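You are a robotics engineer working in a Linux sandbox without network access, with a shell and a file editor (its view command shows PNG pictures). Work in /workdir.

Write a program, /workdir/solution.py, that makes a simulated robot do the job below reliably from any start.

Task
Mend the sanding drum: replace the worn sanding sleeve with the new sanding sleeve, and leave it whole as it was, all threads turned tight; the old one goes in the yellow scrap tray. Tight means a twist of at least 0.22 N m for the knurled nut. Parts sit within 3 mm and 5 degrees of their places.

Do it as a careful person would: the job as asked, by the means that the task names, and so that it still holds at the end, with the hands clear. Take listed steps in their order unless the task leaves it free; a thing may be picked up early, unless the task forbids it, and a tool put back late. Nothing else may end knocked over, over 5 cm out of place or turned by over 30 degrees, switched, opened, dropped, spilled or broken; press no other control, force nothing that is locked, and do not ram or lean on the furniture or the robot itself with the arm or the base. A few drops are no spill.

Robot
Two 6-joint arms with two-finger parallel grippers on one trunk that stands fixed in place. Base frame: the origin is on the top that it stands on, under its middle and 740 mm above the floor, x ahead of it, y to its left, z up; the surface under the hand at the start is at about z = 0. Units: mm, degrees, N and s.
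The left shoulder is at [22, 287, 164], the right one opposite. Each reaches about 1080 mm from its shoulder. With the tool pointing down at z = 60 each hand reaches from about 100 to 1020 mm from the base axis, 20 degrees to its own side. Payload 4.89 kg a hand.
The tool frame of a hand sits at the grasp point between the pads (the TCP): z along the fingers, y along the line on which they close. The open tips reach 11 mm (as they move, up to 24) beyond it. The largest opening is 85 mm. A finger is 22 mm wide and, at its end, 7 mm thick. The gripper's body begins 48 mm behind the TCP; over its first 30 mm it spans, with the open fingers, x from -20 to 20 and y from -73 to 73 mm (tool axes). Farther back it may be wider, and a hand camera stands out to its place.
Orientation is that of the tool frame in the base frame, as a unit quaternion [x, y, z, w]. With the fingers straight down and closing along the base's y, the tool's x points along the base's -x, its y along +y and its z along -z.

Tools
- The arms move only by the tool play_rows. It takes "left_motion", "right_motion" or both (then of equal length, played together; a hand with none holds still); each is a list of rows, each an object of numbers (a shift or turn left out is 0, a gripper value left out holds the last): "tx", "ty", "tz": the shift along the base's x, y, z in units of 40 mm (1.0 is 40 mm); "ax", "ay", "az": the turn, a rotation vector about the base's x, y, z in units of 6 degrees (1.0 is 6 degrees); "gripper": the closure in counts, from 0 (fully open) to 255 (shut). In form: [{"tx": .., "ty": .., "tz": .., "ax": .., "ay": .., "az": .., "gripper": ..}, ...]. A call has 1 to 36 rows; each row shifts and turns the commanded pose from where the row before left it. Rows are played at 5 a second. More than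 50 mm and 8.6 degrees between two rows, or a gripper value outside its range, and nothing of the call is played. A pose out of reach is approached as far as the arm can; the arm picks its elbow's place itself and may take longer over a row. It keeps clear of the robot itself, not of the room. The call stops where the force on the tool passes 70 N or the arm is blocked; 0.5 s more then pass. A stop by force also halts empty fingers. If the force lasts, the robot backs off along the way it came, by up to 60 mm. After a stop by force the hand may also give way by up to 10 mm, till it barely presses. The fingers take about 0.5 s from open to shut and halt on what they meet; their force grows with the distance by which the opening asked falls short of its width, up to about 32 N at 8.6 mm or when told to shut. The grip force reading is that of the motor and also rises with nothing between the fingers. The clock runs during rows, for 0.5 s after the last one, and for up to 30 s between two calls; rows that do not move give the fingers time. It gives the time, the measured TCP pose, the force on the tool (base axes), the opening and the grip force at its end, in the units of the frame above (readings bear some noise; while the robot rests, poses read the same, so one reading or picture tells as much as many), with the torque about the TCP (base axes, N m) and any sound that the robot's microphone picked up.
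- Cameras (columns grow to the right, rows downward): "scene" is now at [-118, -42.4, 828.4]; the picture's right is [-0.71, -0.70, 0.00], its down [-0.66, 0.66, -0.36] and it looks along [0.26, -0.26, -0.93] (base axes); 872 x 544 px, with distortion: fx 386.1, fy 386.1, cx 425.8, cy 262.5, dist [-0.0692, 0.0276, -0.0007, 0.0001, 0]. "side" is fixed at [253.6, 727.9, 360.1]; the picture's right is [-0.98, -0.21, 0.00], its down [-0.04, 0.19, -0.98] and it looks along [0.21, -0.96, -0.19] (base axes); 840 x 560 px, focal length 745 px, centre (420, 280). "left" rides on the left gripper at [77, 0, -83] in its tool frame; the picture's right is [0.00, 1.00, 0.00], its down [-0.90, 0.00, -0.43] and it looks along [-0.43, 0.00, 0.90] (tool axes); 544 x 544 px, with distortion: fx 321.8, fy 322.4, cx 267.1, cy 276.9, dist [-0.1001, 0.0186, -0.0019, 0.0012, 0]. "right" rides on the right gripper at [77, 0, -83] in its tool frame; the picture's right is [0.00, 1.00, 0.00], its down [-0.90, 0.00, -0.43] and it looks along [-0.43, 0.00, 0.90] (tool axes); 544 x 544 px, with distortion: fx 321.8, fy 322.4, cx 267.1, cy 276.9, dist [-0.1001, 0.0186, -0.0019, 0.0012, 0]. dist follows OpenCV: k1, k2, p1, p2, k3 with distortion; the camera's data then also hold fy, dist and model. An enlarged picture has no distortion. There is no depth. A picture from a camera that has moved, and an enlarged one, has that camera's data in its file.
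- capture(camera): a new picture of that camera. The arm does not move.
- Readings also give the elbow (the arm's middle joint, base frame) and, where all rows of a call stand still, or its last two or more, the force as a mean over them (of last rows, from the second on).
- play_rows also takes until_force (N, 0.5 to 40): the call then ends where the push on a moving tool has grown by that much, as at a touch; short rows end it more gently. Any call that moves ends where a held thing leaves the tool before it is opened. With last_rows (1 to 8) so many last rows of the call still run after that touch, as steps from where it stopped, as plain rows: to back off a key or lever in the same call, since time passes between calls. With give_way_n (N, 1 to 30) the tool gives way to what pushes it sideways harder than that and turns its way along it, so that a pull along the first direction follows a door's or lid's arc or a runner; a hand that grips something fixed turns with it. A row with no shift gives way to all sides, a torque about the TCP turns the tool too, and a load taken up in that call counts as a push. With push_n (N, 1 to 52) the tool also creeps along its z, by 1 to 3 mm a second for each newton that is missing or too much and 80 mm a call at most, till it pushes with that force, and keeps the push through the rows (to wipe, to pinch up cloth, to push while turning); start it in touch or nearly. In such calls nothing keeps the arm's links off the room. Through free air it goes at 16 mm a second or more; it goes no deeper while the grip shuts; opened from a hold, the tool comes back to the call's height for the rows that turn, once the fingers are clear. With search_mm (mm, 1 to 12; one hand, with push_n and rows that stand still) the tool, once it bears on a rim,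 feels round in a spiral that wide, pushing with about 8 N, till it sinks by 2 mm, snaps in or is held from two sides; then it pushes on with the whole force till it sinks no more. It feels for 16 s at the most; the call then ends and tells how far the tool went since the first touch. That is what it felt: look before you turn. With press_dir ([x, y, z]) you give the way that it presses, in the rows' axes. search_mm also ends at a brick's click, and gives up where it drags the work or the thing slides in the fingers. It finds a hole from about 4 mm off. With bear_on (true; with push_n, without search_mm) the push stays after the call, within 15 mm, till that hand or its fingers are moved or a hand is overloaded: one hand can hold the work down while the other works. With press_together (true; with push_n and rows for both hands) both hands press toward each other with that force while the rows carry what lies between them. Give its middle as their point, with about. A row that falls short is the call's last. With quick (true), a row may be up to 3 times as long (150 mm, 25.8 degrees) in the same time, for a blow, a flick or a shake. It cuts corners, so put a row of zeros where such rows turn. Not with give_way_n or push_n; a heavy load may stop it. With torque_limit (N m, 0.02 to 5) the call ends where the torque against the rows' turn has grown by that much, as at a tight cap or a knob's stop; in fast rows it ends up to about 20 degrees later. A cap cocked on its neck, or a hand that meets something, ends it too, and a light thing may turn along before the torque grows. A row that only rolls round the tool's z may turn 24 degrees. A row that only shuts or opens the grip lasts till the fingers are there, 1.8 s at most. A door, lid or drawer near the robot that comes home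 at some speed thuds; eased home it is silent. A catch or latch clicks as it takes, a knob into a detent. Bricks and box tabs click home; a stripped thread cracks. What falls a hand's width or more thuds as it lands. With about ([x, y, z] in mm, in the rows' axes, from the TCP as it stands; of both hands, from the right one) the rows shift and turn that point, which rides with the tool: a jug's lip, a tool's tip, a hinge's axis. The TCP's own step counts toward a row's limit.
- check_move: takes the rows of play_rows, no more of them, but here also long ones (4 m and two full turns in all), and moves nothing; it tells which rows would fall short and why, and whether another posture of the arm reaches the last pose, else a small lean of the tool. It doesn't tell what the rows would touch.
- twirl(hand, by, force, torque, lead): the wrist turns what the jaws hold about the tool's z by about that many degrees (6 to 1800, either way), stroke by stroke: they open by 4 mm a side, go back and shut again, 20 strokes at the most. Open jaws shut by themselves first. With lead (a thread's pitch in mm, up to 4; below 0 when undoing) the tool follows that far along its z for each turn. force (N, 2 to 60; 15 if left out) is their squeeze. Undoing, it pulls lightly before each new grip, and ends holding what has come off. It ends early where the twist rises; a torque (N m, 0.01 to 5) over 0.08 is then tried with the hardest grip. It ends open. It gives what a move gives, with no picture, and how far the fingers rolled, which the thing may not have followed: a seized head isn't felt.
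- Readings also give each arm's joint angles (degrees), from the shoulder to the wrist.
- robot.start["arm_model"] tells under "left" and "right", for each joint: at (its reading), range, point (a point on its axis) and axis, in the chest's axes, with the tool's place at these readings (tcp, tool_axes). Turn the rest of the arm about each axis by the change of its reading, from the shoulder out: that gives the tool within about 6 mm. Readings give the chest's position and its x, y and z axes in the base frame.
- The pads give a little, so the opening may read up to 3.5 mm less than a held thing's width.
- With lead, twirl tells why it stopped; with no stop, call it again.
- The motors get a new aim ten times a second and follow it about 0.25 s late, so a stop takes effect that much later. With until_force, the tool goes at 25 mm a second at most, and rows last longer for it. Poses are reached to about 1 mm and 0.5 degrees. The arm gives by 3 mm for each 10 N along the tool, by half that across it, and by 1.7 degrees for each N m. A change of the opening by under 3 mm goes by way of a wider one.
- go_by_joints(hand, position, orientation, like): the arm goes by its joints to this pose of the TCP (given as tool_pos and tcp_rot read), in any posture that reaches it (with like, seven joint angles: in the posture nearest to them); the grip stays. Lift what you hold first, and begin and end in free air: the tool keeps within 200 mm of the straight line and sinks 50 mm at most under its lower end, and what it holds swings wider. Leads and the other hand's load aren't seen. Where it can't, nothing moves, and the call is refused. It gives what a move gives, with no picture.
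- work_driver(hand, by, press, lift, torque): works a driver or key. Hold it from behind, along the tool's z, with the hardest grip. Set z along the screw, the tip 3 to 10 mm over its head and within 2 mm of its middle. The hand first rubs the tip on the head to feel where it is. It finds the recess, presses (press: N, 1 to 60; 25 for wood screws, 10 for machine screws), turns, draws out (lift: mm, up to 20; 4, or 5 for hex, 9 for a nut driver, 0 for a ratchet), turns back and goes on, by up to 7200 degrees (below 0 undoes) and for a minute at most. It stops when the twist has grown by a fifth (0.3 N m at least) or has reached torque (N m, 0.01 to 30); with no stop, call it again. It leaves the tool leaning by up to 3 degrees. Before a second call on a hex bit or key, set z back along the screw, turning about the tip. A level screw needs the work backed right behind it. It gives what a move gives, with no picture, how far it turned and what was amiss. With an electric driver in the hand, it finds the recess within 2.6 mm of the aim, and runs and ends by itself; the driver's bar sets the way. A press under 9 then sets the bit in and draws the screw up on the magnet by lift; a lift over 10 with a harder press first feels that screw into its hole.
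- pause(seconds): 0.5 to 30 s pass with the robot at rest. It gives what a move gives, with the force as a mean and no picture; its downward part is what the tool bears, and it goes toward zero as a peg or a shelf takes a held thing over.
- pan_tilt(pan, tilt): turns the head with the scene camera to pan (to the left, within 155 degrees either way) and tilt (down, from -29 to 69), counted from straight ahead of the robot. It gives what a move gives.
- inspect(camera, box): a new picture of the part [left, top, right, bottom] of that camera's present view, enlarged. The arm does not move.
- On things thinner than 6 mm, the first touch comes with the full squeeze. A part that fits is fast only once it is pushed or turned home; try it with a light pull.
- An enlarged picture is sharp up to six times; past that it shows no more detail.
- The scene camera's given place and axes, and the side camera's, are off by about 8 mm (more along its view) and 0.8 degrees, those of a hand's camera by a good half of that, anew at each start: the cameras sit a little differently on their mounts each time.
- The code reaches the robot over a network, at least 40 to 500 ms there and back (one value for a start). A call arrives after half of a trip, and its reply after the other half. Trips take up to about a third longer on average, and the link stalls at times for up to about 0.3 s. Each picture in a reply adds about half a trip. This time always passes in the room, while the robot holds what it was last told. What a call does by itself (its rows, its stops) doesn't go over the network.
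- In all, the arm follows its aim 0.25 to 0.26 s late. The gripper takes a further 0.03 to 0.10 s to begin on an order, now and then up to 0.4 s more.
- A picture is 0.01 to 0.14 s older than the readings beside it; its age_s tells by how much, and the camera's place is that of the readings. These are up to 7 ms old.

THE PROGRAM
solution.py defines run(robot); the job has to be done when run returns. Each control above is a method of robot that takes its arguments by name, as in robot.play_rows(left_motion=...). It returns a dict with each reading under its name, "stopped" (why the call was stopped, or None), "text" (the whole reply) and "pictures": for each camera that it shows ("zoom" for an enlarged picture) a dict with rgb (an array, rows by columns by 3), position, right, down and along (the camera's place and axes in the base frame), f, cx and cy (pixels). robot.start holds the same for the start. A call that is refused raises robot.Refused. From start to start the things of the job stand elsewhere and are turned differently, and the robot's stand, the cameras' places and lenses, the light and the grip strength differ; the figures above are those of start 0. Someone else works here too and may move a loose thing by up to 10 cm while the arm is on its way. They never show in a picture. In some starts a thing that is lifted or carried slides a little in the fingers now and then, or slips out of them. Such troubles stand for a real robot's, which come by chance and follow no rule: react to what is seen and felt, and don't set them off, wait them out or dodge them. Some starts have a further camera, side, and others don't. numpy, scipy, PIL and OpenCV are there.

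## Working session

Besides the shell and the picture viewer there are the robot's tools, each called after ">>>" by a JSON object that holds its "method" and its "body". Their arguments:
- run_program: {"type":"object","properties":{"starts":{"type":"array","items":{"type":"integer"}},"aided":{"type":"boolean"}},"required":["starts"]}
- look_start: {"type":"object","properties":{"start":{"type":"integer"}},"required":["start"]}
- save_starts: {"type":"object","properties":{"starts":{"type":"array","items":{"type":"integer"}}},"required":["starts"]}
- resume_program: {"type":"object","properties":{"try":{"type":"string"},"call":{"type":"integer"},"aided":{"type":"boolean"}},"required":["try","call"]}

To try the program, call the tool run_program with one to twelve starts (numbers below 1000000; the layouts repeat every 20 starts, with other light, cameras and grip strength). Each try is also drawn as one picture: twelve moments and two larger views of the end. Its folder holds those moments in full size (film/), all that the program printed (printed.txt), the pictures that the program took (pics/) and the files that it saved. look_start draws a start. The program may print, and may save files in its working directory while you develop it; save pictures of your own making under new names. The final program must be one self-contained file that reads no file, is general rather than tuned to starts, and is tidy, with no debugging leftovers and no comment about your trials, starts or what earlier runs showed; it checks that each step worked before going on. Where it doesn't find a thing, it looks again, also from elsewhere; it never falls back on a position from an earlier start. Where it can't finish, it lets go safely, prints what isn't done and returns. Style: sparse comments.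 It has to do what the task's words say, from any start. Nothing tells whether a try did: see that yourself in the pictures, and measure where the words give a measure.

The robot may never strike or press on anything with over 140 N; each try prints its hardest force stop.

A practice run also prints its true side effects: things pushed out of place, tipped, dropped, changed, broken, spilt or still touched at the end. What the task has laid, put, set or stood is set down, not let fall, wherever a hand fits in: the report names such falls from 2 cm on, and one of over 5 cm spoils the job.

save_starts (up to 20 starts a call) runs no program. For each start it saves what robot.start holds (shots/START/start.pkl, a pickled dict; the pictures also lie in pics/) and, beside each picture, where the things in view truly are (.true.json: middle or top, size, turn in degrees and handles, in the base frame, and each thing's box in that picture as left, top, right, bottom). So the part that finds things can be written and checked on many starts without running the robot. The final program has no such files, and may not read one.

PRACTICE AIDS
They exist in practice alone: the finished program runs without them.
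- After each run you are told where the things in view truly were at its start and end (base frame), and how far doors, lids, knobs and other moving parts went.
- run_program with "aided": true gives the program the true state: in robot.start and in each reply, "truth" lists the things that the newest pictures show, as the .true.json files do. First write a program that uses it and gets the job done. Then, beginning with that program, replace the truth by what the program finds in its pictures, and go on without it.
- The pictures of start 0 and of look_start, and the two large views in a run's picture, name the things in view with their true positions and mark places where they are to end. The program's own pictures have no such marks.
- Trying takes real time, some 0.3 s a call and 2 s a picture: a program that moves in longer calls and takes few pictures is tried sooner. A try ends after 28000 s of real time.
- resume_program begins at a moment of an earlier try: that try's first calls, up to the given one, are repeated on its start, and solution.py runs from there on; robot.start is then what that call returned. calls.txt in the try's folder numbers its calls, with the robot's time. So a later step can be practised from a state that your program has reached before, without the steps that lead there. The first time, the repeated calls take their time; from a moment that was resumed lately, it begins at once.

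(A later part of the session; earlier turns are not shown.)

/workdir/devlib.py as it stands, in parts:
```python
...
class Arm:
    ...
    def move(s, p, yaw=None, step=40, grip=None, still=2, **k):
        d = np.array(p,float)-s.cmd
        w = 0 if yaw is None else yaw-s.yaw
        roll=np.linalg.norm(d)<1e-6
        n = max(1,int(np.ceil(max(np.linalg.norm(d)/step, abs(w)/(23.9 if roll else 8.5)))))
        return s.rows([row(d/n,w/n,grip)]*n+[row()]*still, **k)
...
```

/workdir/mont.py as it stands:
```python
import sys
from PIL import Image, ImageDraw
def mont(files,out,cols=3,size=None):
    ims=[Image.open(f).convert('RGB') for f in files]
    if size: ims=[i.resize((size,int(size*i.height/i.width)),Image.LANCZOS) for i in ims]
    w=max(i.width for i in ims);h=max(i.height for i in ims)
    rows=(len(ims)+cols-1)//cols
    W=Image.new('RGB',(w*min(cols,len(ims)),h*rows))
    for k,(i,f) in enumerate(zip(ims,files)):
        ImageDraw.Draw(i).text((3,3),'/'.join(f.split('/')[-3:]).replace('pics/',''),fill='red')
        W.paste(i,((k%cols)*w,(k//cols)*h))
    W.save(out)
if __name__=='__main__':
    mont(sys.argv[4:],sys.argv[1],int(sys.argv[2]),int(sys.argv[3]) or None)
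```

```bash
cd /workdir; d=$(ls -d runs/* | tail -1); grep '^##' $d/printed.txt | sed "s/'name': //g; s/, 'size': [^}]*//g; s/ e=[^F]*F=/ F=/; s/stopped in row//; s/(right hand): the force on the tool changed.*/TOUCH/"
```

```text
## lifted t=139.4 p=350.5 31.9 192.4 F=0.0 -0.5 -0.7 M=0.0 0.02 -0.01 w=53.8 ff=8.6  
## tray t=146.4 p=370.3 -268.3 53.6 F=0.4 -1.3 1.1 M=0.0 0.04 0.01 w=53.8 ff=8.3  6 TOUCH
## {'worn sanding sleeve', 'centre': [371.0, -268.0, 29.0], 'yaw': -90.0, 'tilt': 0}
## new t=160.5 p=389.8 -116.2 45.0 F=-0.1 -1.1 0.9 M=-0.02 0.01 0.02 w=53.4 ff=11.0  
## sleeve hover (0, 0) t=168.9 p=350.0 31.8 142.1 F=0.5 -0.4 -0.7 M=0.02 -0.02 0.0 w=53.4 ff=10.9  
##   down t=171.9 p=349.5 31.7 124.2 F=-0.6 0.7 -1.1 M=0.01 0.05 -0.01 w=53.4 ff=11.0  12 TOUCH
##   search t=180.3 p=350.0 31.6 86.0 F=0.7 1.1 0.4 M=0.05 -0.03 0.02 w=53.4 ff=11.1  2 (right hand): it sank and bears again, or is held from two sides; the commanded pose is now t ['the right tool went since the first touch: [0.5, -0.2, -33.7]']
## {'new sanding sleeve', 'centre': [350.0, 32.0, 67.0], 'yaw': -115.0, 'tilt': 0} {'rubber drum', 'centre': [350.0, 32.0, 67.0], 'yaw': -90.0, 'tilt': 0}
## sleeve hover (1, 0) t=185.8 p=350.7 31.9 142.3 F=-4.9 1.3 -2.1 M=0.05 0.13 -0.02 w=53.4 ff=11.2  
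##   down t=186.8 p=350.8 32.1 142.1 F=-3.7 -0.3 0.7 M=0.05 0.09 0.03 w=53.4 ff=11.4  2 TOUCH
##   search t=193.4 p=349.9 32.2 98.9 F=-0.3 0.9 1.2 M=0.06 0.03 0.02 w=53.4 ff=10.6  2 (right hand): it sank and bears again, or is held from two sides; the commanded pose is now t ['the right tool went since the first touch: [-1.1, 0.1, -42.9]']
## {'new sanding sleeve', 'centre': [351.0, 32.0, 80.0], 'yaw': -115.0, 'tilt': 0} {'rubber drum', 'centre': [350.0, 32.0, 67.0], 'yaw': -91.0, 'tilt': 0}
## sleeve hover (0, 2) t=198.7 p=349.6 33.5 142.7 F=-4.3 -9.4 -2.8 M=-0.14 0.04 -0.01 w=53.4 ff=10.6  
##   down t=199.8 p=349.8 33.3 142.6 F=-3.7 -2.8 -0.4 M=-0.11 0.11 -0.04 w=53.4 ff=11.0  2 TOUCH
##   search t=205.1 p=349.4 31.6 115.5 F=-0.1 -0.4 0.1 M=-0.04 0.02 -0.02 w=53.4 ff=11.2  2 (right hand): it sank and bears again, or is held from two sides; the commanded pose is now t ['the right tool went since the first touch: [-0.5, -1.7, -27.0]']
## {'new sanding sleeve', 'centre': [351.0, 32.0, 95.0], 'yaw': -116.0, 'tilt': 1} {'rubber drum', 'centre': [350.0, 32.0, 67.0], 'yaw': -90.0, 'tilt': 0}
## sleeve hover (-3, 0) t=210.2 p=347.3 31.9 141.8 F=6.6 -2.6 -2.3 M=-0.14 -0.16 -0.02 w=53.4 ff=10.5  
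##   down t=211.4 p=346.8 32.1 141.5 F=2.7 -3.5 -2.0 M=-0.11 -0.07 -0.01 w=53.4 ff=10.7  3 TOUCH
##   search t=215.7 p=348.8 31.4 120.4 F=-0.2 0.4 -0.6 M=-0.04 -0.01 -0.01 w=53.4 ff=11.2  2 (right hand): it sank and bears again, or is held from two sides; the commanded pose is now t ['the right tool went since the first touch: [2.0, -0.6, -20.3]']
## {'new sanding sleeve', 'centre': [350.0, 32.0, 100.0], 'yaw': -116.0, 'tilt': 1} {'rubber drum', 'centre': [350.0, 32.0, 67.0], 'yaw': -91.0, 'tilt': 0}
##   seat t=217.1 p=348.8 31.5 119.7 F=-0.4 1.2 -0.8 M=-0.03 0.0 0.02 w=53.4 ff=10.8  2 TOUCH
## {'new sanding sleeve', 'centre': [350.0, 32.0, 67.0], 'yaw': -116.0, 'tilt': 0} {'rubber drum', 'centre': [350.0, 32.0, 67.0], 'yaw': -91.0, 'tilt': 0}
## pressure plate t=226.5 p=259.7 -59.8 21.9 F=-0.1 0.5 0.4 M=-0.03 0.01 0.0 w=53.2 ff=30.5  
## hover (3, 0) t=235.6 p=352.7 32.6 154.3 F=0.1 -0.2 -0.5 M=-0.01 0.0 0.02 w=53.2 ff=30.8  
##   down t=237.0 p=352.8 32.7 150.7 F=0.3 -0.4 0.1 M=-0.03 -0.01 0.0 w=53.2 ff=30.7  4 TOUCH
##   search t=244.5 p=350.8 31.5 113.8 F=-0.3 0.0 0.6 M=0.03 0.02 0.01 w=53.2 ff=30.5  2 (right hand): it sank and bears again, or is held from two sides; the commanded pose is now t ['the right tool went since the first touch: [-2.0, -1.2, -37.0]']
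## hover (0, 1.5) t=249.5 p=350.3 33.6 153.6 F=-0.3 0.1 -1.2 M=0.02 0.0 -0.01 w=53.2 ff=30.8  
##   down t=251.1 p=349.9 33.3 150.1 F=-0.7 -1.1 0.6 M=-0.01 -0.01 0.02 w=53.2 ff=31.0  5 TOUCH
##   search t=257.3 p=350.8 31.7 113.7 F=-0.9 -0.9 1.2 M=0.04 0.01 0.03 w=53.2 ff=30.6  2 (right hand): it sank and bears again, or is held from two sides; the commanded pose is now t ['the right tool went since the first touch: [0.7, -1.7, -36.2]']
## hover (0, 0) t=261.2 p=349.8 32.1 154.2 F=0.0 -0.6 -0.6 M=0.02 0.01 0.01 w=53.2 ff=30.9  
##   down t=263.7 p=350.2 32.0 137.1 F=-0.1 -0.9 -1.6 M=0.01 0.0 0.0 w=53.2 ff=31.0  
##   seat t=265.1 p=350.4 31.8 130.8 F=-0.6 -0.2 0.3 M=0.02 0.0 -0.04 w=53.2 ff=31.1  4 TOUCH
## {'pressure plate', 'centre': [350.0, 32.0, 97.0], 'yaw': -90.0, 'tilt': 0}
## guide disc t=274.5 p=239.0 30.1 21.9 F=0.5 0.1 0.4 M=-0.02 0.0 0.02 w=53.8 ff=30.8  
## hover (3, 0) t=283.3 p=352.9 31.5 154.2 F=0.3 0.1 0.2 M=0.01 0.03 0.01 w=53.8 ff=30.4  
##   down t=284.8 p=353.0 31.6 150.7 F=0.3 0.0 0.5 M=-0.01 0.01 0.01 w=53.8 ff=30.8  4 TOUCH
##   search t=291.5 p=349.4 31.6 122.9 F=-0.9 -0.7 0.6 M=-0.07 0.0 0.02 w=53.8 ff=30.1  2 (right hand): it sank and bears again, or is held from two sides; the commanded pose is now t ['the right tool went since the first touch: [-3.7, 0.0, -28.0]']
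## hover (0, 1.5) t=296.4 p=350.2 33.2 153.9 F=-0.3 0.3 -0.8 M=0.0 -0.02 0.0 w=53.8 ff=30.3  
##   down t=298.0 p=349.7 32.9 149.8 F=-0.2 0.0 1.0 M=-0.02 0.02 -0.01 w=53.8 ff=30.5  4 TOUCH
##   search t=304.0 p=349.3 31.7 122.7 F=-0.7 0.1 0.1 M=-0.01 0.04 0.02 w=53.8 ff=31.0  2 (right hand): it sank and bears again, or is held from two sides; the commanded pose is now t ['the right tool went since the first touch: [-0.6, -1.4, -27.1]']
## hover (0, 0) t=306.8 p=350.2 32.2 154.3 F=-0.8 -0.3 -0.4 M=-0.01 -0.04 -0.01 w=53.8 ff=30.2  
##   down t=308.5 p=349.9 32.0 148.9 F=-1.1 0.2 0.2 M=0.04 0.04 0.0 w=53.8 ff=30.7  5 TOUCH
##   search t=315.2 p=349.4 31.4 122.8 F=0.0 0.7 0.8 M=0.01 -0.03 0.02 w=53.8 ff=30.7  2 (right hand): it sank and bears again, or is held from two sides; the commanded pose is now t ['the right tool went since the first touch: [-0.5, -0.8, -8.2]']
##   seat t=316.3 p=349.3 31.4 122.8 F=-0.4 0.7 0.4 M=-0.04 0.02 0.0 w=53.8 ff=30.4  2 TOUCH
## {'guide disc', 'centre': [350.0, 32.0, 107.0], 'yaw': -90.0, 'tilt': 0}
## knurled nut t=325.9 p=258.9 121.7 25.9 F=0.0 0.2 -0.1 M=0.01 0.01 0.0 w=33.5 ff=30.8  
## hover (3, 0) t=337.0 p=352.6 32.2 160.1 F=0.1 0.2 -0.6 M=0.02 -0.04 0.02 w=33.5 ff=30.6  
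##   down t=338.8 p=352.2 32.9 153.7 F=-0.3 0.3 0.0 M=-0.03 -0.02 -0.01 w=33.5 ff=30.5  6 TOUCH
## {'knurled nut', 'centre': [351.0, 32.0, 137.0], 'yaw': 57.0, 'tilt': 2}
## hover (0, 1.5) t=342.5 p=349.7 33.3 159.9 F=0.3 0.7 0.0 M=-0.04 -0.02 0.0 w=33.5 ff=30.5  
##   down t=344.9 p=350.7 32.6 147.6 F=-0.9 -0.4 1.1 M=0.04 0.01 -0.04 w=33.5 ff=30.5  8 TOUCH
## {'knurled nut', 'centre': [350.0, 32.0, 131.0], 'yaw': 58.0, 'tilt': 0}
## hover (0, 0) t=349.7 p=350.2 31.5 160.7 F=-0.2 -0.4 -2.0 M=-0.02 -0.01 -0.02 w=33.5 ff=31.2  
##   down t=351.6 p=349.7 32.5 153.1 F=0.2 -0.7 -1.3 M=0.0 -0.01 0.04 w=33.5 ff=30.2  6 TOUCH
## {'knurled nut', 'centre': [349.0, 32.0, 136.0], 'yaw': 58.0, 'tilt': 0}
## first turn t=355.9 p=349.7 32.2 146.3 F=4.3 -1.2 5.5 M=0.03 0.09 0.0 w=32.9 ff=29.4  
## {'knurled nut', 'centre': [350.0, 32.0, 130.0], 'yaw': 92.0, 'tilt': 0}
## pull 146.3 t=357.3 p=349.7 32.2 146.3 F=4.8 0.6 -1.4 M=0.07 0.01 0.04 w=32.9 ff=29.2  
## turn t=366.7 p=349.4 31.8 143.8 F=0.7 0.1 -0.7 M=0.0 -0.01 -0.01 w=33.0 ff=10.1  
## {'knurled nut', 'centre': [350.0, 32.0, 129.0], 'yaw': 125.0, 'tilt': 0}
## turn t=374.9 p=349.2 31.6 142.0 F=0.5 -3.4 0.6 M=-0.03 0.04 0.03 w=33.0 ff=8.4  
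## {'knurled nut', 'centre': [350.0, 32.0, 127.0], 'yaw': 155.0, 'tilt': 0}
## turn t=383.0 p=349.4 32.1 140.2 F=-0.3 0.5 -0.2 M=-0.01 0.03 0.0 w=33.0 ff=8.8  
## {'knurled nut', 'centre': [350.0, 32.0, 126.0], 'yaw': -174.0, 'tilt': 0}
## turn t=391.2 p=349.4 32.0 138.7 F=-0.2 -3.1 -0.3 M=0.04 0.04 0.05 w=33.0 ff=9.2  
## {'knurled nut', 'centre': [350.0, 32.0, 124.0], 'yaw': -144.0, 'tilt': 0}
## twirl t=447.6 p=350.0 32.4 137.4 F=0.0 -0.2 -0.2 M=0.0 0.04 -0.02 w=50.3 ff=0.0 the twist at the wrist rose to the torque asked for ['fingers rolled: 599.0', 'strokes: 6', 'stopped: the twist at the wrist rose to the torque asked for']
## {'knurled nut', 'centre': [350.0, 32.0, 122.0], 'yaw': -45.0, 'tilt': 0}
```

```bash
cd /workdir; grep -n "e=" runs/010_start2/printed.txt | grep -v "##" | awk '{for(i=1;i<=NF;i++) if($i ~ /^e=/) print $(i-4),$i,$(i+1),$(i+2)}' | tail -22 | head -16 | tr '\n' ';'
cat > exp.py <<'EOF'
def run(robot):
    L,R=Arm(robot,'left'),Arm(robot,'right')
    out=[]
    L.move([450,420,400],still=0)
    R.move([310,-70,400]); q=robot.capture(camera='right'); out.append(('over',q))
    T={t['name']:t for t in robot.start['truth']+q['truth']}
    c=np.array(T['knurled nut']['centre'][:2])+[2,-3]
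    R.move([*c,290]); out.append(('high',robot.inspect(camera='right',box=[187,90,347,250])))
    R.move([*c,185])
    for yaw in (120,0,-120):
        R.move(R.cmd,yaw); out.append((yaw,robot.inspect(camera='right',box=[177,170,357,350])))
    pickle.dump((T,out),open('cal.pkl','wb'))
EOF
cat devlib.py exp.py > solution.py
```

```text
t=332.8 e=1.4 -1.9 -160.1;t=334.6 e=1.4 -1.9 -160.2;t=335.7 e=1.4 -1.9 -160.2;t=337.0 e=1.4 -1.9 -160.2;t=338.8 e=1.4 -1.9 -160.2;t=340.4 e=1.4 -1.9 -160.2;t=341.4 e=1.4 -1.9 -160.2;t=342.5 e=1.4 -1.9 -160.2;t=344.9 e=1.3 -1.9 -160.2;t=346.4 e=1.4 -1.9 -160.2;t=347.5 e=1.4 -1.9 -160.2;t=348.6 e=1.4 -1.9 -160.2;t=349.7 e=1.4 -1.9 -160.2;t=351.6 e=1.4 -1.9 -160.2;t=355.9 e=1.2 -2.1 -130.2;t=357.3 e=1.2 -2.0 -130.4;
```

>>> {"method": "run_program", "body": {"starts": [0,1,3,4,6,7,8,9,16,17,18,19], "aided": true}}

```text
start 0: the program ran to its end; ended at 21 s after 12 calls; force stops 0; side effects: none; picture: runs/011_start0/film.png
truly, at the start (base frame, mm): new sanding sleeve middle [213.0, -61.0, 25.0], turned 165.0 degrees; pressure plate middle [250.0, 32.0, 97.0], turned -90.0 degrees; guide disc middle [250.0, 32.0, 107.0], turned -90.0 degrees; knurled nut middle [250.0, 32.0, 122.0], turned -90.0 degrees; worn sanding sleeve middle [250.0, 32.0, 67.0], turned -90.0 degrees; drum scrap top [270.0, -268.0, 4.0], turned -90.0 degrees; leaflet middle [441.0, -13.0, 133.0], turned -91.0 degrees; yellow scrap tray middle [270.0, -268.0, 15.0], turned -90.0 degrees
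truly, at the end (base frame, mm): new sanding sleeve middle [213.0, -61.0, 25.0], turned 165.0 degrees; pressure plate middle [250.0, 32.0, 97.0], turned -90.0 degrees; guide disc middle [250.0, 32.0, 107.0], turned -90.0 degrees; knurled nut middle [250.0, 32.0, 122.0], turned -90.0 degrees; worn sanding sleeve middle [250.0, 32.0, 67.0], turned -90.0 degrees; drum scrap top [270.0, -268.0, 4.0], turned -90.0 degrees; leaflet middle [441.0, -13.0, 133.0], turned -91.0 degrees; yellow scrap tray middle [270.0, -268.0, 15.0], turned -90.0 degrees
play_  err [-0.5 -0.5  1.7] t=2.8 p=449.5 419.5 401.7 e=-0.1 0.0 0.0 F=-0.4 0.8 -0.8 M=0.02 0.0 0.0 w=85.1 ff=0.0  
play_  err [-1.3  0.4  1. ] t=5.5 p=308.7 -69.6 401.0 e=0.0 0.0 0.0 F=-0.6 -0.3 -0.5 M=-0.02 -0.01 -0.03 w=85.3 ff=0.1  
play_  err [0.5 0.4 1.6] t=8.2 p=252.5 29.4 291.6 e=0.0 0.0 0.0 F=-0.1 0.3 -0.5 M=0.0 0.02 -0.01 w=85.3 ff=0.1  
play_  err [0.8 0.7 2. ] t=10.8 p=252.8 29.7 187.0 e=0.0 0.0 0.0 F=-0.2 -0.2 0.0 M=0.01 0.0 -0.03 w=85.3 ff=0.1  
play_  err [ 0.2 -0.   1.5] t=13.4 p=252.2 29.0 186.5 e=0.2 -0.1 119.8 F=0.6 0.1 -0.7 M=-0.02 0.0 0.01 w=85.3 ff=0.1  
play_  err [ 0.7 -0.5  0.6] t=16.6 p=252.7 28.5 185.6 e=0.0 -0.1 0.0 F=0.5 -0.1 -1.0 M=0.0 0.0 0.0 w=85.3 ff=0.0  
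play_  err [ 0.6 -0.9 -0.2] t=19.7 p=252.6 28.1 184.8 e=-0.1 -0.2 -119.9 F=0.1 0.3 0.5 M=0.0 -0.02 -0.02 w=85.3 ff=0.0

start 1: the program ran to its end; ended at 19 s after 12 calls; force stops 0; side effects: none; picture: runs/011_start1/film.png
truly, at the start (base frame, mm): new sanding sleeve middle [351.0, -24.0, 25.0], turned 33.0 degrees; pressure plate middle [350.0, 82.0, 97.0], turned -90.0 degrees; guide disc middle [350.0, 82.0, 107.0], turned -90.0 degrees; knurled nut middle [350.0, 82.0, 122.0], turned -90.0 degrees; worn sanding sleeve middle [350.0, 82.0, 67.0], turned -90.0 degrees; drum scrap top [370.0, -218.0, 4.0], turned -90.0 degrees; leaflet middle [570.0, 149.0, 133.0], turned -85.0 degrees; yellow scrap tray middle [370.0, -218.0, 15.0], turned -90.0 degrees
truly, at the end (base frame, mm): new sanding sleeve middle [351.0, -24.0, 25.0], turned 33.0 degrees; pressure plate middle [350.0, 82.0, 97.0], turned -90.0 degrees; guide disc middle [350.0, 82.0, 107.0], turned -90.0 degrees; knurled nut middle [350.0, 82.0, 122.0], turned -90.0 degrees; worn sanding sleeve middle [350.0, 82.0, 67.0], turned -90.0 degrees; leaflet middle [570.0, 149.0, 133.0], turned -85.0 degrees; yellow scrap tray middle [370.0, -218.0, 15.0], turned -90.0 degrees
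play_  err [-1.   1.1 -0. ] t=2.3 p=449.0 421.1 400.0 e=-0.1 -0.1 0.0 F=0.3 -0.2 0.5 M=0.02 0.01 0.01 w=85.2 ff=0.1  
play_  err [-0.9  0.7  0.1] t=4.6 p=309.1 -69.3 400.1 e=0.0 -0.1 0.0 F=0.2 -0.4 -0.4 M=-0.01 0.01 -0.01 w=85.0 ff=0.0  
play_  err [ 0.6 -0.1 -0.2] t=7.4 p=352.6 78.9 289.8 e=0.0 -0.1 0.0 F=-0.6 -0.1 -0.4 M=-0.01 -0.01 0.01 w=85.0 ff=0.0  
play_  err [ 1.   0.1 -0.3] t=9.7 p=353.0 79.1 184.7 e=0.0 -0.1 0.0 F=0.8 -0.9 0.9 M=0.0 0.02 -0.01 w=85.0 ff=0.0  
play_  err [ 0.   0.2 -0.4] t=12.2 p=352.0 79.2 184.6 e=0.2 -0.1 120.0 F=-0.2 0.2 0.2 M=0.01 0.01 0.02 w=85.0 ff=0.1  
play_  err [ 0.1  0.1 -0.3] t=15.1 p=352.1 79.1 184.7 e=-0.0 -0.3 0.1 F=0.5 -0.2 -0.2 M=-0.01 0.0 -0.01 w=85.0 ff=0.0  
play_  err [0.3 0.1 0. ] t=18.1 p=352.3 79.1 185.0 e=-0.0 -0.3 -120.0 F=0.6 0.4 0.3 M=-0.03 0.0 0.0 w=85.0 ff=0.1

start 3: the program ran to its end; ended at 16 s after 12 calls; force stops 0; side effects: none; picture: runs/011_start3/film.png
truly, at the start (base frame, mm): new sanding sleeve middle [418.0, -66.0, 25.0], turned 157.0 degrees; pressure plate middle [350.0, 32.0, 97.0], turned -90.0 degrees; guide disc middle [350.0, 32.0, 107.0], turned -90.0 degrees; knurled nut middle [350.0, 32.0, 122.0], turned -90.0 degrees; worn sanding sleeve middle [350.0, 32.0, 67.0], turned -90.0 degrees; drum scrap top [332.0, -208.0, 4.0], turned 122.0 degrees; leaflet middle [591.0, 79.0, 133.0], turned -92.0 degrees; yellow scrap tray middle [332.0, -208.0, 15.0], turned 122.0 degrees
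truly, at the end (base frame, mm): new sanding sleeve middle [418.0, -66.0, 25.0], turned 157.0 degrees; pressure plate middle [350.0, 32.0, 97.0], turned -90.0 degrees; guide disc middle [350.0, 32.0, 107.0], turned -90.0 degrees; knurled nut middle [350.0, 32.0, 122.0], turned -90.0 degrees; worn sanding sleeve middle [350.0, 32.0, 67.0], turned -90.0 degrees; drum scrap top [332.0, -208.0, 4.0], turned 122.0 degrees; leaflet middle [591.0, 79.0, 133.0], turned -92.0 degrees; yellow scrap tray middle [332.0, -208.0, 15.0], turned 122.0 degrees
play_  err [-0.7  0.3  1.3] t=2.1 p=449.3 420.3 401.3 e=-0.2 -0.1 0.0 F=0.6 0.1 0.4 M=-0.02 0.0 -0.02 w=85.4 ff=0.1  
play_  err [-0.2  0.8 -1.2] t=4.7 p=309.8 -69.2 398.8 e=0.0 0.0 0.0 F=-0.6 1.3 -0.3 M=0.01 0.0 0.01 w=84.8 ff=0.2  
play_  err [-0.1  0.1 -1. ] t=6.8 p=351.9 29.1 289.0 e=0.0 0.0 0.0 F=-0.6 1.3 0.9 M=0.02 -0.02 0.01 w=84.8 ff=0.1  
play_  err [-0.8  0.6 -0.3] t=8.7 p=351.2 29.6 184.7 e=0.0 0.0 0.0 F=-0.7 -0.8 -0.2 M=-0.01 0.01 -0.02 w=84.8 ff=0.1  
play_  err [-0.4  0.5 -0.5] t=10.9 p=351.6 29.5 184.5 e=0.2 -0.1 119.9 F=-0.2 -0.1 -0.9 M=-0.01 0.0 0.01 w=84.8 ff=0.1  
play_  err [-0.1  0.9 -0.4] t=13.4 p=351.9 29.9 184.6 e=0.0 -0.2 -0.1 F=-0.4 -0.3 0.6 M=0.01 0.02 -0.02 w=84.8 ff=0.0  
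play_  err [ 0.   0.8 -0.3] t=15.9 p=352.0 29.8 184.7 e=0.1 0.1 -120.0 F=-0.9 0.5 -1.3 M=-0.01 -0.01 0.01 w=84.8 ff=0.1

start 4: the program ran to its end; ended at 20 s after 12 calls; force stops 0; side effects: none; picture: runs/011_start4/film.png
truly, at the start (base frame, mm): new sanding sleeve middle [241.0, -184.0, 25.0], turned 172.0 degrees; pressure plate middle [350.0, -18.0, 97.0], turned -90.0 degrees; guide disc middle [350.0, -18.0, 107.0], turned -90.0 degrees; knurled nut middle [350.0, -18.0, 122.0], turned -90.0 degrees; worn sanding sleeve middle [350.0, -18.0, 67.0], turned -90.0 degrees; drum scrap top [370.0, -318.0, 4.0], turned -90.0 degrees; leaflet middle [578.0, 50.0, 133.0], turned -88.0 degrees; yellow scrap tray middle [370.0, -318.0, 15.0], turned -90.0 degrees
truly, at the end (base frame, mm): new sanding sleeve middle [241.0, -184.0, 25.0], turned 172.0 degrees; pressure plate middle [350.0, -18.0, 97.0], turned -90.0 degrees; guide disc middle [350.0, -18.0, 107.0], turned -90.0 degrees; knurled nut middle [350.0, -18.0, 122.0], turned -90.0 degrees; worn sanding sleeve middle [350.0, -18.0, 67.0], turned -90.0 degrees; drum scrap top [370.0, -318.0, 4.0], turned -90.0 degrees; leaflet middle [578.0, 50.0, 133.0], turned -88.0 degrees; yellow scrap tray middle [370.0, -318.0, 15.0], turned -90.0 degrees
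play_  err [ 0.6 -1.7 -0.1] t=3.0 p=450.6 418.3 399.9 e=-0.3 -0.1 0.0 F=0.6 -0.1 0.6 M=-0.02 -0.01 -0.01 w=85.0 ff=0.0  
play_  err [ 2.4 -1.   0. ] t=6.3 p=312.4 -71.0 400.0 e=-0.1 0.0 0.1 F=-1.0 -0.2 -0.4 M=0.0 -0.03 0.0 w=85.3 ff=0.1  
play_  err [ 0.4 -1.6  1. ] t=8.8 p=352.4 -22.6 291.0 e=-0.1 0.0 0.1 F=-0.2 0.1 1.0 M=0.0 -0.02 -0.01 w=85.3 ff=0.0  
play_  err [-0.2 -1.4  1. ] t=11.1 p=351.8 -22.4 186.0 e=-0.1 0.0 0.1 F=-0.5 0.0 0.2 M=0.04 -0.02 0.01 w=85.3 ff=0.0  
play_  err [-0.1 -0.4  0.2] t=13.4 p=351.9 -21.4 185.2 e=0.1 -0.1 120.0 F=-0.1 -0.4 -0.1 M=-0.02 0.01 0.01 w=85.3 ff=0.1  
play_  err [ 0.  -0.4  0.2] t=16.3 p=352.0 -21.4 185.2 e=-0.1 -0.2 -0.1 F=-0.6 0.7 -0.5 M=-0.04 -0.01 -0.02 w=85.3 ff=0.1  
play_  err [-1.2 -0.6  0.6] t=19.1 p=350.8 -21.6 185.6 e=-0.1 0.2 -119.9 F=-0.2 0.0 0.4 M=0.0 -0.01 0.02 w=85.3 ff=0.2

start 6: the program ran to its end; ended at 16 s after 12 calls; force stops 0; side effects: none; picture: runs/011_start6/film.png
truly, at the start (base frame, mm): new sanding sleeve middle [306.0, -83.0, 25.0], turned -76.0 degrees; pressure plate middle [300.0, 82.0, 97.0], turned -90.0 degrees; guide disc middle [300.0, 82.0, 107.0], turned -90.0 degrees; knurled nut middle [300.0, 82.0, 122.0], turned -90.0 degrees; worn sanding sleeve middle [300.0, 82.0, 67.0], turned -90.0 degrees; drum scrap top [320.0, -218.0, 4.0], turned -90.0 degrees; leaflet middle [492.0, 117.0, 133.0], turned -90.0 degrees; yellow scrap tray middle [320.0, -218.0, 15.0], turned -90.0 degrees
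truly, at the end (base frame, mm): new sanding sleeve middle [306.0, -83.0, 25.0], turned -76.0 degrees; pressure plate middle [300.0, 82.0, 97.0], turned -90.0 degrees; guide disc middle [300.0, 82.0, 107.0], turned -90.0 degrees; knurled nut middle [300.0, 82.0, 122.0], turned -90.0 degrees; worn sanding sleeve middle [300.0, 82.0, 67.0], turned -90.0 degrees; drum scrap top [320.0, -218.0, 4.0], turned -90.0 degrees; leaflet middle [492.0, 117.0, 133.0], turned -90.0 degrees; yellow scrap tray middle [320.0, -218.0, 15.0], turned -90.0 degrees
play_  err [-2.6  0.3 -1.3] t=2.3 p=447.4 420.3 398.7 e=-0.3 -0.2 0.0 F=0.5 0.5 0.3 M=-0.04 0.02 -0.02 w=85.3 ff=0.1  
play_  err [-2.1 -0.3 -0.2] t=4.7 p=307.9 -70.3 399.8 e=0.0 0.0 0.0 F=-0.3 -0.1 0.5 M=0.01 -0.01 0.02 w=85.4 ff=0.0  
play_  err [-0.4  0.2 -0.1] t=6.8 p=301.6 79.2 289.9 e=0.0 0.0 0.0 F=0.0 -0.1 -0.4 M=0.02 0.0 0.0 w=85.4 ff=0.0  
play_  err [-1.1 -0.2  0.3] t=8.6 p=300.9 78.8 185.3 e=0.0 0.0 0.0 F=-0.6 0.5 0.1 M=-0.02 0.0 0.0 w=85.4 ff=0.1  
play_  err [0.1 0.4 0. ] t=10.8 p=302.1 79.4 185.0 e=0.2 -0.1 120.2 F=0.4 0.1 0.4 M=0.0 -0.02 -0.01 w=85.4 ff=0.0  
play_  err [ 0.1  0.3 -0.1] t=13.1 p=302.1 79.3 184.9 e=0.0 -0.1 0.0 F=-0.4 -0.3 0.2 M=-0.01 -0.01 -0.01 w=85.4 ff=0.1  
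play_  err [0.2 0.4 0.4] t=15.4 p=302.2 79.4 185.4 e=-0.1 -0.2 -120.3 F=-0.5 -0.8 -0.5 M=0.01 0.0 0.01 w=85.4 ff=0.1

start 7: the program ran to its end; ended at 18 s after 12 calls; force stops 0; side effects: none; picture: runs/011_start7/film.png
truly, at the start (base frame, mm): new sanding sleeve middle [191.0, -25.0, 25.0], turned -59.0 degrees; pressure plate middle [300.0, 82.0, 97.0], turned -90.0 degrees; guide disc middle [300.0, 82.0, 107.0], turned -90.0 degrees; knurled nut middle [300.0, 82.0, 122.0], turned -90.0 degrees; worn sanding sleeve middle [300.0, 82.0, 67.0], turned -90.0 degrees; drum scrap top [332.0, -117.0, 4.0], turned 111.0 degrees; leaflet middle [551.0, 97.0, 133.0], turned -89.0 degrees; yellow scrap tray middle [332.0, -117.0, 15.0], turned 111.0 degrees
truly, at the end (base frame, mm): new sanding sleeve middle [191.0, -25.0, 25.0], turned -59.0 degrees; pressure plate middle [300.0, 82.0, 97.0], turned -90.0 degrees; guide disc middle [300.0, 82.0, 107.0], turned -90.0 degrees; knurled nut middle [300.0, 82.0, 122.0], turned -90.0 degrees; worn sanding sleeve middle [300.0, 82.0, 67.0], turned -90.0 degrees; drum scrap top [332.0, -117.0, 4.0], turned 111.0 degrees; leaflet middle [551.0, 97.0, 133.0], turned -89.0 degrees; yellow scrap tray middle [332.0, -117.0, 15.0], turned 111.0 degrees
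play_  err [-0.6 -1.3 -3.9] t=2.0 p=449.4 418.7 396.1 e=-0.2 -0.3 0.0 F=-0.1 -0.3 0.2 M=-0.03 0.03 -0.01 w=85.2 ff=0.1  
play_  err [-1.7  1.5  0.8] t=4.6 p=308.3 -68.5 400.8 e=0.0 0.0 0.0 F=0.1 0.8 -0.4 M=0.02 -0.03 0.03 w=85.1 ff=0.0  
play_  err [-2.2  1.3 -1.5] t=7.2 p=299.8 80.3 288.5 e=0.0 0.0 0.0 F=0.3 -0.1 -0.4 M=-0.04 0.01 -0.03 w=85.1 ff=0.0  
play_  err [-0.8  1.7 -0.7] t=9.4 p=301.2 80.7 184.3 e=0.0 0.0 0.0 F=0.4 -0.4 0.3 M=-0.01 0.01 0.0 w=85.1 ff=0.1  
play_  err [-0.1 -0.6 -0.2] t=11.8 p=301.9 78.4 184.8 e=0.2 -0.1 119.9 F=1.6 -1.3 -0.6 M=0.0 0.02 0.02 w=85.1 ff=0.1  
play_  err [-0.2 -0.6  0.1] t=14.7 p=301.8 78.4 185.1 e=0.0 -0.1 -0.1 F=-0.4 0.1 -0.1 M=-0.01 -0.02 0.0 w=85.1 ff=0.0  
play_  err [-0.  -0.6 -0.2] t=17.5 p=302.0 78.4 184.8 e=-0.1 -0.2 -120.0 F=0.0 0.5 0.5 M=-0.01 0.0 0.01 w=85.1 ff=0.0

start 8: the program ran to its end; ended at 18 s after 12 calls; force stops 0; side effects: none; picture: runs/011_start8/film.png
truly, at the start (base frame, mm): new sanding sleeve middle [188.0, -118.0, 25.0], turned 101.0 degrees; pressure plate middle [200.0, 32.0, 97.0], turned -90.0 degrees; guide disc middle [200.0, 32.0, 107.0], turned -90.0 degrees; knurled nut middle [200.0, 32.0, 122.0], turned -90.0 degrees; worn sanding sleeve middle [200.0, 32.0, 67.0], turned -90.0 degrees; drum scrap top [220.0, -268.0, 4.0], turned -90.0 degrees; leaflet middle [437.0, 140.0, 133.0], turned -96.0 degrees
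truly, at the end (base frame, mm): new sanding sleeve middle [188.0, -118.0, 25.0], turned 101.0 degrees; pressure plate middle [200.0, 32.0, 97.0], turned -90.0 degrees; guide disc middle [200.0, 32.0, 107.0], turned -90.0 degrees; knurled nut middle [200.0, 32.0, 122.0], turned -90.0 degrees; worn sanding sleeve middle [200.0, 32.0, 67.0], turned -90.0 degrees; drum scrap top [220.0, -268.0, 4.0], turned -90.0 degrees; leaflet middle [437.0, 140.0, 133.0], turned -96.0 degrees; yellow scrap tray middle [220.0, -268.0, 15.0], turned -90.0 degrees
play_  err [-1.6 -1.6 -1.5] t=2.7 p=448.4 418.4 398.5 e=-0.3 -0.1 0.0 F=0.7 1.0 0.3 M=0.0 0.0 0.0 w=85.1 ff=0.1  
play_  err [-1.5  0.  -0.7] t=5.5 p=308.5 -70.0 399.3 e=-0.2 0.0 0.1 F=-0.1 -0.7 -0.8 M=-0.01 0.01 0.0 w=85.3 ff=0.2  
play_  err [ 1.2  1.7 -2.8] t=7.8 p=203.2 30.7 287.2 e=-0.2 -0.1 0.1 F=0.4 0.7 -0.4 M=-0.02 -0.01 0.01 w=85.3 ff=0.1  
play_  err [ 0.5  0.3 -1.6] t=9.6 p=202.5 29.3 183.4 e=-0.1 -0.1 0.1 F=-0.4 0.4 -0.5 M=-0.05 0.02 0.03 w=85.3 ff=0.0  
play_  err [ 0.7 -0.1 -0.7] t=11.8 p=202.7 28.9 184.3 e=0.1 -0.2 119.9 F=0.0 0.3 1.1 M=0.01 0.02 -0.01 w=85.3 ff=0.1  
play_  err [-0.   0.9  0.6] t=14.3 p=202.0 29.9 185.6 e=-0.2 -0.2 -0.1 F=-0.1 0.2 -0.2 M=0.03 -0.02 0.02 w=85.3 ff=0.0  
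play_  err [ 0.4 -0.7  0.5] t=17.5 p=202.4 28.3 185.5 e=-0.1 0.2 -119.8 F=0.4 0.4 0.3 M=-0.05 0.01 0.01 w=85.3 ff=0.0

start 9: the program ran to its end; ended at 16 s after 12 calls; force stops 0; side effects: none; picture: runs/011_start9/film.png
truly, at the start (base frame, mm): new sanding sleeve middle [378.0, 153.0, 25.0], turned 62.0 degrees; pressure plate middle [350.0, 32.0, 97.0], turned -90.0 degrees; guide disc middle [350.0, 32.0, 107.0], turned -90.0 degrees; knurled nut middle [350.0, 32.0, 122.0], turned -90.0 degrees; worn sanding sleeve middle [350.0, 32.0, 67.0], turned -90.0 degrees; drum scrap top [259.0, -161.0, 4.0], turned -108.0 degrees; leaflet middle [592.0, 33.0, 133.0], turned -85.0 degrees; yellow scrap tray middle [259.0, -161.0, 15.0], turned -108.0 degrees
truly, at the end (base frame, mm): new sanding sleeve middle [378.0, 153.0, 25.0], turned 62.0 degrees; pressure plate middle [350.0, 32.0, 97.0], turned -90.0 degrees; guide disc middle [350.0, 32.0, 107.0], turned -90.0 degrees; knurled nut middle [350.0, 32.0, 122.0], turned -90.0 degrees; worn sanding sleeve middle [350.0, 32.0, 67.0], turned -90.0 degrees; drum scrap top [259.0, -161.0, 4.0], turned -108.0 degrees; leaflet middle [592.0, 33.0, 133.0], turned -85.0 degrees; yellow scrap tray middle [259.0, -161.0, 15.0], turned -108.0 degrees
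play_  err [-1.4  3.8  0.7] t=1.5 p=448.6 423.8 400.7 e=-0.2 -0.2 0.0 F=0.0 -1.0 -0.5 M=0.0 -0.02 -0.02 w=85.4 ff=0.0  
play_  err [-2.2 -1.5  1.6] t=4.2 p=307.8 -71.5 401.6 e=0.0 0.0 0.0 F=0.0 -0.9 0.8 M=0.0 -0.04 -0.01 w=85.1 ff=0.1  
play_  err [-1.5 -1.8  1.9] t=6.4 p=350.5 27.2 291.9 e=0.0 0.0 0.0 F=0.2 0.9 0.4 M=0.0 -0.01 0.0 w=85.1 ff=0.0  
play_  err [-1.2  0.   0.4] t=8.4 p=350.8 29.0 185.4 e=0.0 0.0 0.0 F=0.3 -0.4 -0.1 M=0.0 0.03 0.03 w=85.1 ff=0.0  
play_  err [-0.5  0.  -1.2] t=10.7 p=351.5 29.0 183.8 e=0.2 -0.1 119.7 F=0.6 -0.2 0.9 M=0.01 0.0 -0.03 w=85.1 ff=0.0  
play_  err [-0.3 -0.1 -1.3] t=13.3 p=351.7 28.9 183.7 e=0.0 -0.2 -0.1 F=-0.9 0.4 -0.3 M=-0.05 0.01 -0.01 w=85.1 ff=0.1  
play_  err [-1.4  0.5  0.3] t=15.8 p=350.6 29.5 185.3 e=0.1 0.1 -120.0 F=0.6 -0.1 -0.1 M=-0.02 0.01 -0.01 w=85.1 ff=0.1

start 16: the program ran to its end; ended at 19 s after 12 calls; force stops 0; side effects: none; picture: runs/011_start16/film.png
truly, at the start (base frame, mm): new sanding sleeve middle [443.0, 115.0, 25.0], turned 158.0 degrees; pressure plate middle [350.0, 82.0, 97.0], turned -90.0 degrees; guide disc middle [350.0, 82.0, 107.0], turned -90.0 degrees; knurled nut middle [350.0, 82.0, 122.0], turned -90.0 degrees; worn sanding sleeve middle [350.0, 82.0, 67.0], turned -90.0 degrees; drum scrap top [370.0, -218.0, 4.0], turned -90.0 degrees; leaflet middle [608.0, 107.0, 133.0], turned -91.0 degrees; yellow scrap tray middle [370.0, -218.0, 15.0], turned -90.0 degrees
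truly, at the end (base frame, mm): new sanding sleeve middle [443.0, 115.0, 25.0], turned 158.0 degrees; pressure plate middle [350.0, 82.0, 97.0], turned -90.0 degrees; guide disc middle [350.0, 82.0, 107.0], turned -90.0 degrees; knurled nut middle [350.0, 82.0, 122.0], turned -90.0 degrees; worn sanding sleeve middle [350.0, 82.0, 67.0], turned -90.0 degrees; leaflet middle [608.0, 107.0, 133.0], turned -91.0 degrees; yellow scrap tray middle [370.0, -218.0, 15.0], turned -90.0 degrees
play_  err [ 0.3  0.4 -0.8] t=1.6 p=450.3 420.4 399.2 e=-0.2 -0.2 0.0 F=-0.2 -0.5 -0.2 M=0.03 -0.04 0.0 w=85.2 ff=0.0  
play_  err [0.9 1.4 0.3] t=4.4 p=310.9 -68.6 400.3 e=0.0 0.0 0.0 F=0.3 0.8 -1.0 M=-0.01 0.01 0.01 w=85.2 ff=0.0  
play_  err [2.1 2.  2. ] t=7.3 p=354.1 81.0 292.0 e=0.0 0.0 0.0 F=-0.3 0.9 -1.0 M=0.03 0.01 -0.02 w=85.2 ff=0.0  
play_  err [ 3.9  0.5 -0. ] t=9.8 p=355.9 79.5 185.0 e=0.0 0.0 0.0 F=0.5 0.6 0.6 M=0.03 0.02 0.01 w=85.2 ff=0.0  
play_  err [ 1.  -0.4 -0.8] t=12.2 p=353.0 78.6 184.2 e=0.1 -0.1 120.1 F=1.1 0.5 -0.4 M=-0.02 0.01 -0.01 w=85.2 ff=0.1  
play_  err [-0.9  0.3 -0.4] t=15.3 p=351.1 79.3 184.6 e=-0.1 -0.2 0.0 F=0.3 0.4 -0.6 M=0.07 -0.03 0.01 w=85.2 ff=0.0  
play_  err [-0.   0.7  0.5] t=18.4 p=352.0 79.7 185.5 e=0.1 -0.1 -120.2 F=-0.1 -0.3 0.3 M=0.01 -0.01 0.06 w=85.2 ff=0.0

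start 17: the program ran to its end; ended at 14 s after 12 calls; force stops 0; side effects: none; picture: runs/011_start17/film.png
truly, at the start (base frame, mm): new sanding sleeve middle [429.0, 120.0, 25.0], turned -93.0 degrees; pressure plate middle [350.0, 82.0, 97.0], turned -90.0 degrees; guide disc middle [350.0, 82.0, 107.0], turned -90.0 degrees; knurled nut middle [350.0, 82.0, 122.0], turned -90.0 degrees; worn sanding sleeve middle [350.0, 82.0, 67.0], turned -90.0 degrees; drum scrap top [285.0, -152.0, 4.0], turned 2.0 degrees; leaflet middle [598.0, 137.0, 133.0], turned -89.0 degrees; yellow scrap tray middle [285.0, -152.0, 15.0], turned 2.0 degrees
truly, at the end (base frame, mm): new sanding sleeve middle [429.0, 120.0, 25.0], turned -93.0 degrees; pressure plate middle [350.0, 82.0, 97.0], turned -90.0 degrees; guide disc middle [350.0, 82.0, 107.0], turned -90.0 degrees; knurled nut middle [350.0, 82.0, 122.0], turned -90.0 degrees; worn sanding sleeve middle [350.0, 82.0, 67.0], turned -90.0 degrees; drum scrap top [285.0, -152.0, 4.0], turned 2.0 degrees; leaflet middle [598.0, 137.0, 133.0], turned -89.0 degrees; yellow scrap tray middle [285.0, -152.0, 15.0], turned 2.0 degrees
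play_  err [-0.4 -0.5  0.8] t=1.7 p=449.6 419.5 400.8 e=-0.2 -0.2 0.0 F=-0.1 -0.2 -0.8 M=-0.02 -0.02 -0.04 w=85.3 ff=0.0  
play_  err [-0.5 -0.1 -0.1] t=3.4 p=309.5 -70.1 399.9 e=0.0 -0.1 0.0 F=-0.1 0.1 -0.6 M=0.0 -0.01 0.02 w=85.2 ff=0.2  
play_  err [0.1 0.1 0.8] t=5.5 p=352.1 79.1 290.8 e=0.0 0.0 0.0 F=-1.3 0.5 -0.4 M=0.03 -0.03 0.02 w=85.2 ff=0.0  
play_  err [-0.1  0.   0.6] t=7.1 p=351.9 79.0 185.6 e=0.0 -0.1 0.0 F=-0.6 -0.2 -0.2 M=-0.01 0.01 -0.02 w=85.2 ff=0.1  
play_  err [ 0.1  0.  -0.1] t=9.3 p=352.1 79.0 184.9 e=0.2 -0.1 120.2 F=0.5 -0.8 0.0 M=-0.04 0.01 -0.01 w=85.2 ff=0.1  
play_  err [ 0.2  0.  -0. ] t=11.5 p=352.2 79.0 185.0 e=-0.0 -0.3 0.2 F=-0.6 -0.2 0.3 M=-0.02 0.01 0.0 w=85.2 ff=0.1  
play_  err [ 0.3  0.  -0. ] t=13.8 p=352.3 79.0 185.0 e=-0.1 -0.1 -119.9 F=-0.2 -0.2 -0.1 M=0.02 0.01 0.01 w=85.2 ff=0.1

start 18: the program ran to its end; ended at 20 s after 12 calls; force stops 0; side effects: none; picture: runs/011_start18/film.png
truly, at the start (base frame, mm): new sanding sleeve middle [168.0, 21.0, 25.0], turned -179.0 degrees; pressure plate middle [300.0, 82.0, 97.0], turned -90.0 degrees; guide disc middle [300.0, 82.0, 107.0], turned -90.0 degrees; knurled nut middle [300.0, 82.0, 122.0], turned -90.0 degrees; worn sanding sleeve middle [300.0, 82.0, 67.0], turned -90.0 degrees; drum scrap top [320.0, -218.0, 4.0], turned -90.0 degrees; leaflet middle [519.0, 160.0, 133.0], turned -89.0 degrees
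truly, at the end (base frame, mm): new sanding sleeve middle [168.0, 21.0, 25.0], turned -179.0 degrees; pressure plate middle [300.0, 82.0, 97.0], turned -90.0 degrees; guide disc middle [300.0, 82.0, 107.0], turned -90.0 degrees; knurled nut middle [300.0, 82.0, 122.0], turned -90.0 degrees; worn sanding sleeve middle [300.0, 82.0, 67.0], turned -90.0 degrees; drum scrap top [320.0, -218.0, 4.0], turned -90.0 degrees; leaflet middle [519.0, 160.0, 133.0], turned -89.0 degrees; yellow scrap tray middle [320.0, -218.0, 15.0], turned -90.0 degrees
play_  err [-0.1  0.9  0.5] t=2.3 p=449.9 420.9 400.5 e=-0.3 -0.1 0.0 F=-0.4 0.4 -0.7 M=0.04 0.01 0.02 w=85.3 ff=0.0  
play_  err [-1.  -0.4 -0.5] t=4.9 p=309.0 -70.4 399.5 e=0.0 0.0 0.0 F=0.3 0.7 -0.2 M=-0.02 0.0 0.01 w=85.0 ff=0.1  
play_  err [-0.4  0.1 -0.9] t=7.8 p=301.6 79.1 289.1 e=0.0 0.0 0.0 F=-0.2 0.2 0.4 M=-0.02 0.03 0.02 w=85.0 ff=0.0  
play_  err [-1.5 -0.3  0.4] t=10.3 p=300.5 78.7 185.4 e=0.0 0.0 0.0 F=-0.3 0.5 -0.8 M=-0.02 0.01 0.0 w=85.0 ff=0.1  
play_  err [-0.6 -0.2 -0.5] t=12.8 p=301.4 78.8 184.5 e=0.2 -0.1 119.9 F=-0.2 0.2 -0.7 M=0.02 0.01 0.0 w=85.0 ff=0.0  
play_  err [ 0.1 -0.2 -0.1] t=15.9 p=302.1 78.8 184.9 e=-0.0 -0.1 0.1 F=-0.2 -0.4 0.5 M=0.0 0.0 0.01 w=85.0 ff=0.0  
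play_  err [-0.8 -0.3 -0.6] t=18.9 p=301.2 78.7 184.4 e=-0.1 -0.2 -119.9 F=0.6 0.0 -0.5 M=-0.01 0.0 0.03 w=85.0 ff=0.1

start 19: the program ran to its end; ended at 16 s after 12 calls; force stops 0; side effects: none; picture: runs/011_start19/film.png
truly, at the start (base frame, mm): new sanding sleeve middle [443.0, -18.0, 25.0], turned -105.0 degrees; pressure plate middle [350.0, 32.0, 97.0], turned -90.0 degrees; guide disc middle [350.0, 32.0, 107.0], turned -90.0 degrees; knurled nut middle [350.0, 32.0, 122.0], turned -90.0 degrees; worn sanding sleeve middle [350.0, 32.0, 67.0], turned -90.0 degrees; drum scrap top [328.0, -193.0, 4.0], turned -112.0 degrees; leaflet middle [605.0, 13.0, 133.0], turned -93.0 degrees
truly, at the end (base frame, mm): new sanding sleeve middle [443.0, -18.0, 25.0], turned -105.0 degrees; pressure plate middle [350.0, 32.0, 97.0], turned -90.0 degrees; guide disc middle [350.0, 32.0, 107.0], turned -90.0 degrees; knurled nut middle [350.0, 32.0, 122.0], turned -90.0 degrees; worn sanding sleeve middle [350.0, 32.0, 67.0], turned -90.0 degrees; drum scrap top [328.0, -193.0, 4.0], turned -112.0 degrees; leaflet middle [605.0, 13.0, 133.0], turned -93.0 degrees; yellow scrap tray middle [328.0, -193.0, 15.0], turned -112.0 degrees
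play_  err [-0.2  0.7  0.5] t=2.3 p=449.8 420.7 400.5 e=-0.3 -0.1 0.0 F=0.0 -0.3 -1.0 M=0.0 -0.03 0.02 w=84.9 ff=0.1  
play_  err [-0.2 -0.1 -1.1] t=5.0 p=309.8 -70.1 398.9 e=0.0 0.0 0.0 F=0.1 0.3 -0.4 M=-0.03 0.0 0.01 w=85.3 ff=0.2  
play_  err [ 0.3 -0.6  0.9] t=7.0 p=352.3 28.4 290.9 e=0.0 0.0 0.0 F=0.9 -0.1 -0.1 M=-0.01 0.0 0.01 w=85.3 ff=0.0  
play_  err [-0.6 -0.3  1.4] t=8.8 p=351.4 28.7 186.4 e=0.0 0.0 0.0 F=-0.3 0.5 0.0 M=-0.03 -0.01 -0.03 w=85.3 ff=0.0  
play_  err [ 0.1 -0.2  0.3] t=11.0 p=352.1 28.8 185.3 e=0.2 -0.0 120.3 F=-0.5 0.4 0.1 M=-0.02 0.03 0.03 w=85.3 ff=0.1  
play_  err [ 0.2 -0.2  0.3] t=13.4 p=352.2 28.8 185.3 e=-0.0 -0.2 0.1 F=-0.7 -1.0 0.5 M=0.01 0.02 0.04 w=85.3 ff=0.1  
play_  err [ 0.2  0.3 -0.4] t=15.8 p=352.2 29.3 184.6 e=-0.1 -0.2 -119.9 F=0.6 -1.4 -0.2 M=-0.05 -0.02 0.01 w=85.3 ff=0.1
```

```bash
cd /workdir; ls runs; ls runs/011*
```

```text
002_start2
003_start2
004_start2
005_start2
006_start2
007_start2
008_start2
009_start2
010_start2
011_start0
011_start1
011_start16
011_start17
011_start18
011_start19
011_start3
011_start4
011_start6
011_start7
011_start8
011_start9
runs/011_start0:
cal.pkl
calls.txt
film
film.png
pics
printed.txt
solution.py

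runs/011_start1:
cal.pkl
calls.txt
film
film.png
pics
printed.txt
solution.py

runs/011_start16:
cal.pkl
calls.txt
film
film.png
pics
printed.txt
solution.py

runs/011_start17:
cal.pkl
calls.txt
film
film.png
pics
printed.txt
solution.py

runs/011_start18:
cal.pkl
calls.txt
film
film.png
pics
printed.txt
solution.py

runs/011_start19:
cal.pkl
calls.txt
film
film.png
pics
printed.txt
solution.py

runs/011_start3:
cal.pkl
calls.txt
film
film.png
pics
printed.txt
solution.py

runs/011_start4:
cal.pkl
calls.txt
film
film.png
pics
printed.txt
solution.py

runs/011_start6:
cal.pkl
calls.txt
film
film.png
pics
printed.txt
solution.py

runs/011_start7:
cal.pkl
calls.txt
film
film.png
pics
printed.txt
solution.py

runs/011_start8:
cal.pkl
calls.txt
film
film.png
pics
printed.txt
solution.py

runs/011_start9:
cal.pkl
calls.txt
film
film.png
pics
printed.txt
solution.py
```

```bash
cd /workdir; python3 mont.py v/a.png 4 440 $(for s in 0 1 3 4 6 7 8 9 16 17 18 19; do ls runs/011_start$s/pics/003_right.png; done)
```

```text
ls: cannot access 'runs/011_start0/pics/003_right.png': No such file or directory
ls: cannot access 'runs/011_start4/pics/003_right.png': No such file or directory
ls: cannot access 'runs/011_start8/pics/003_right.png': No such file or directory
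```

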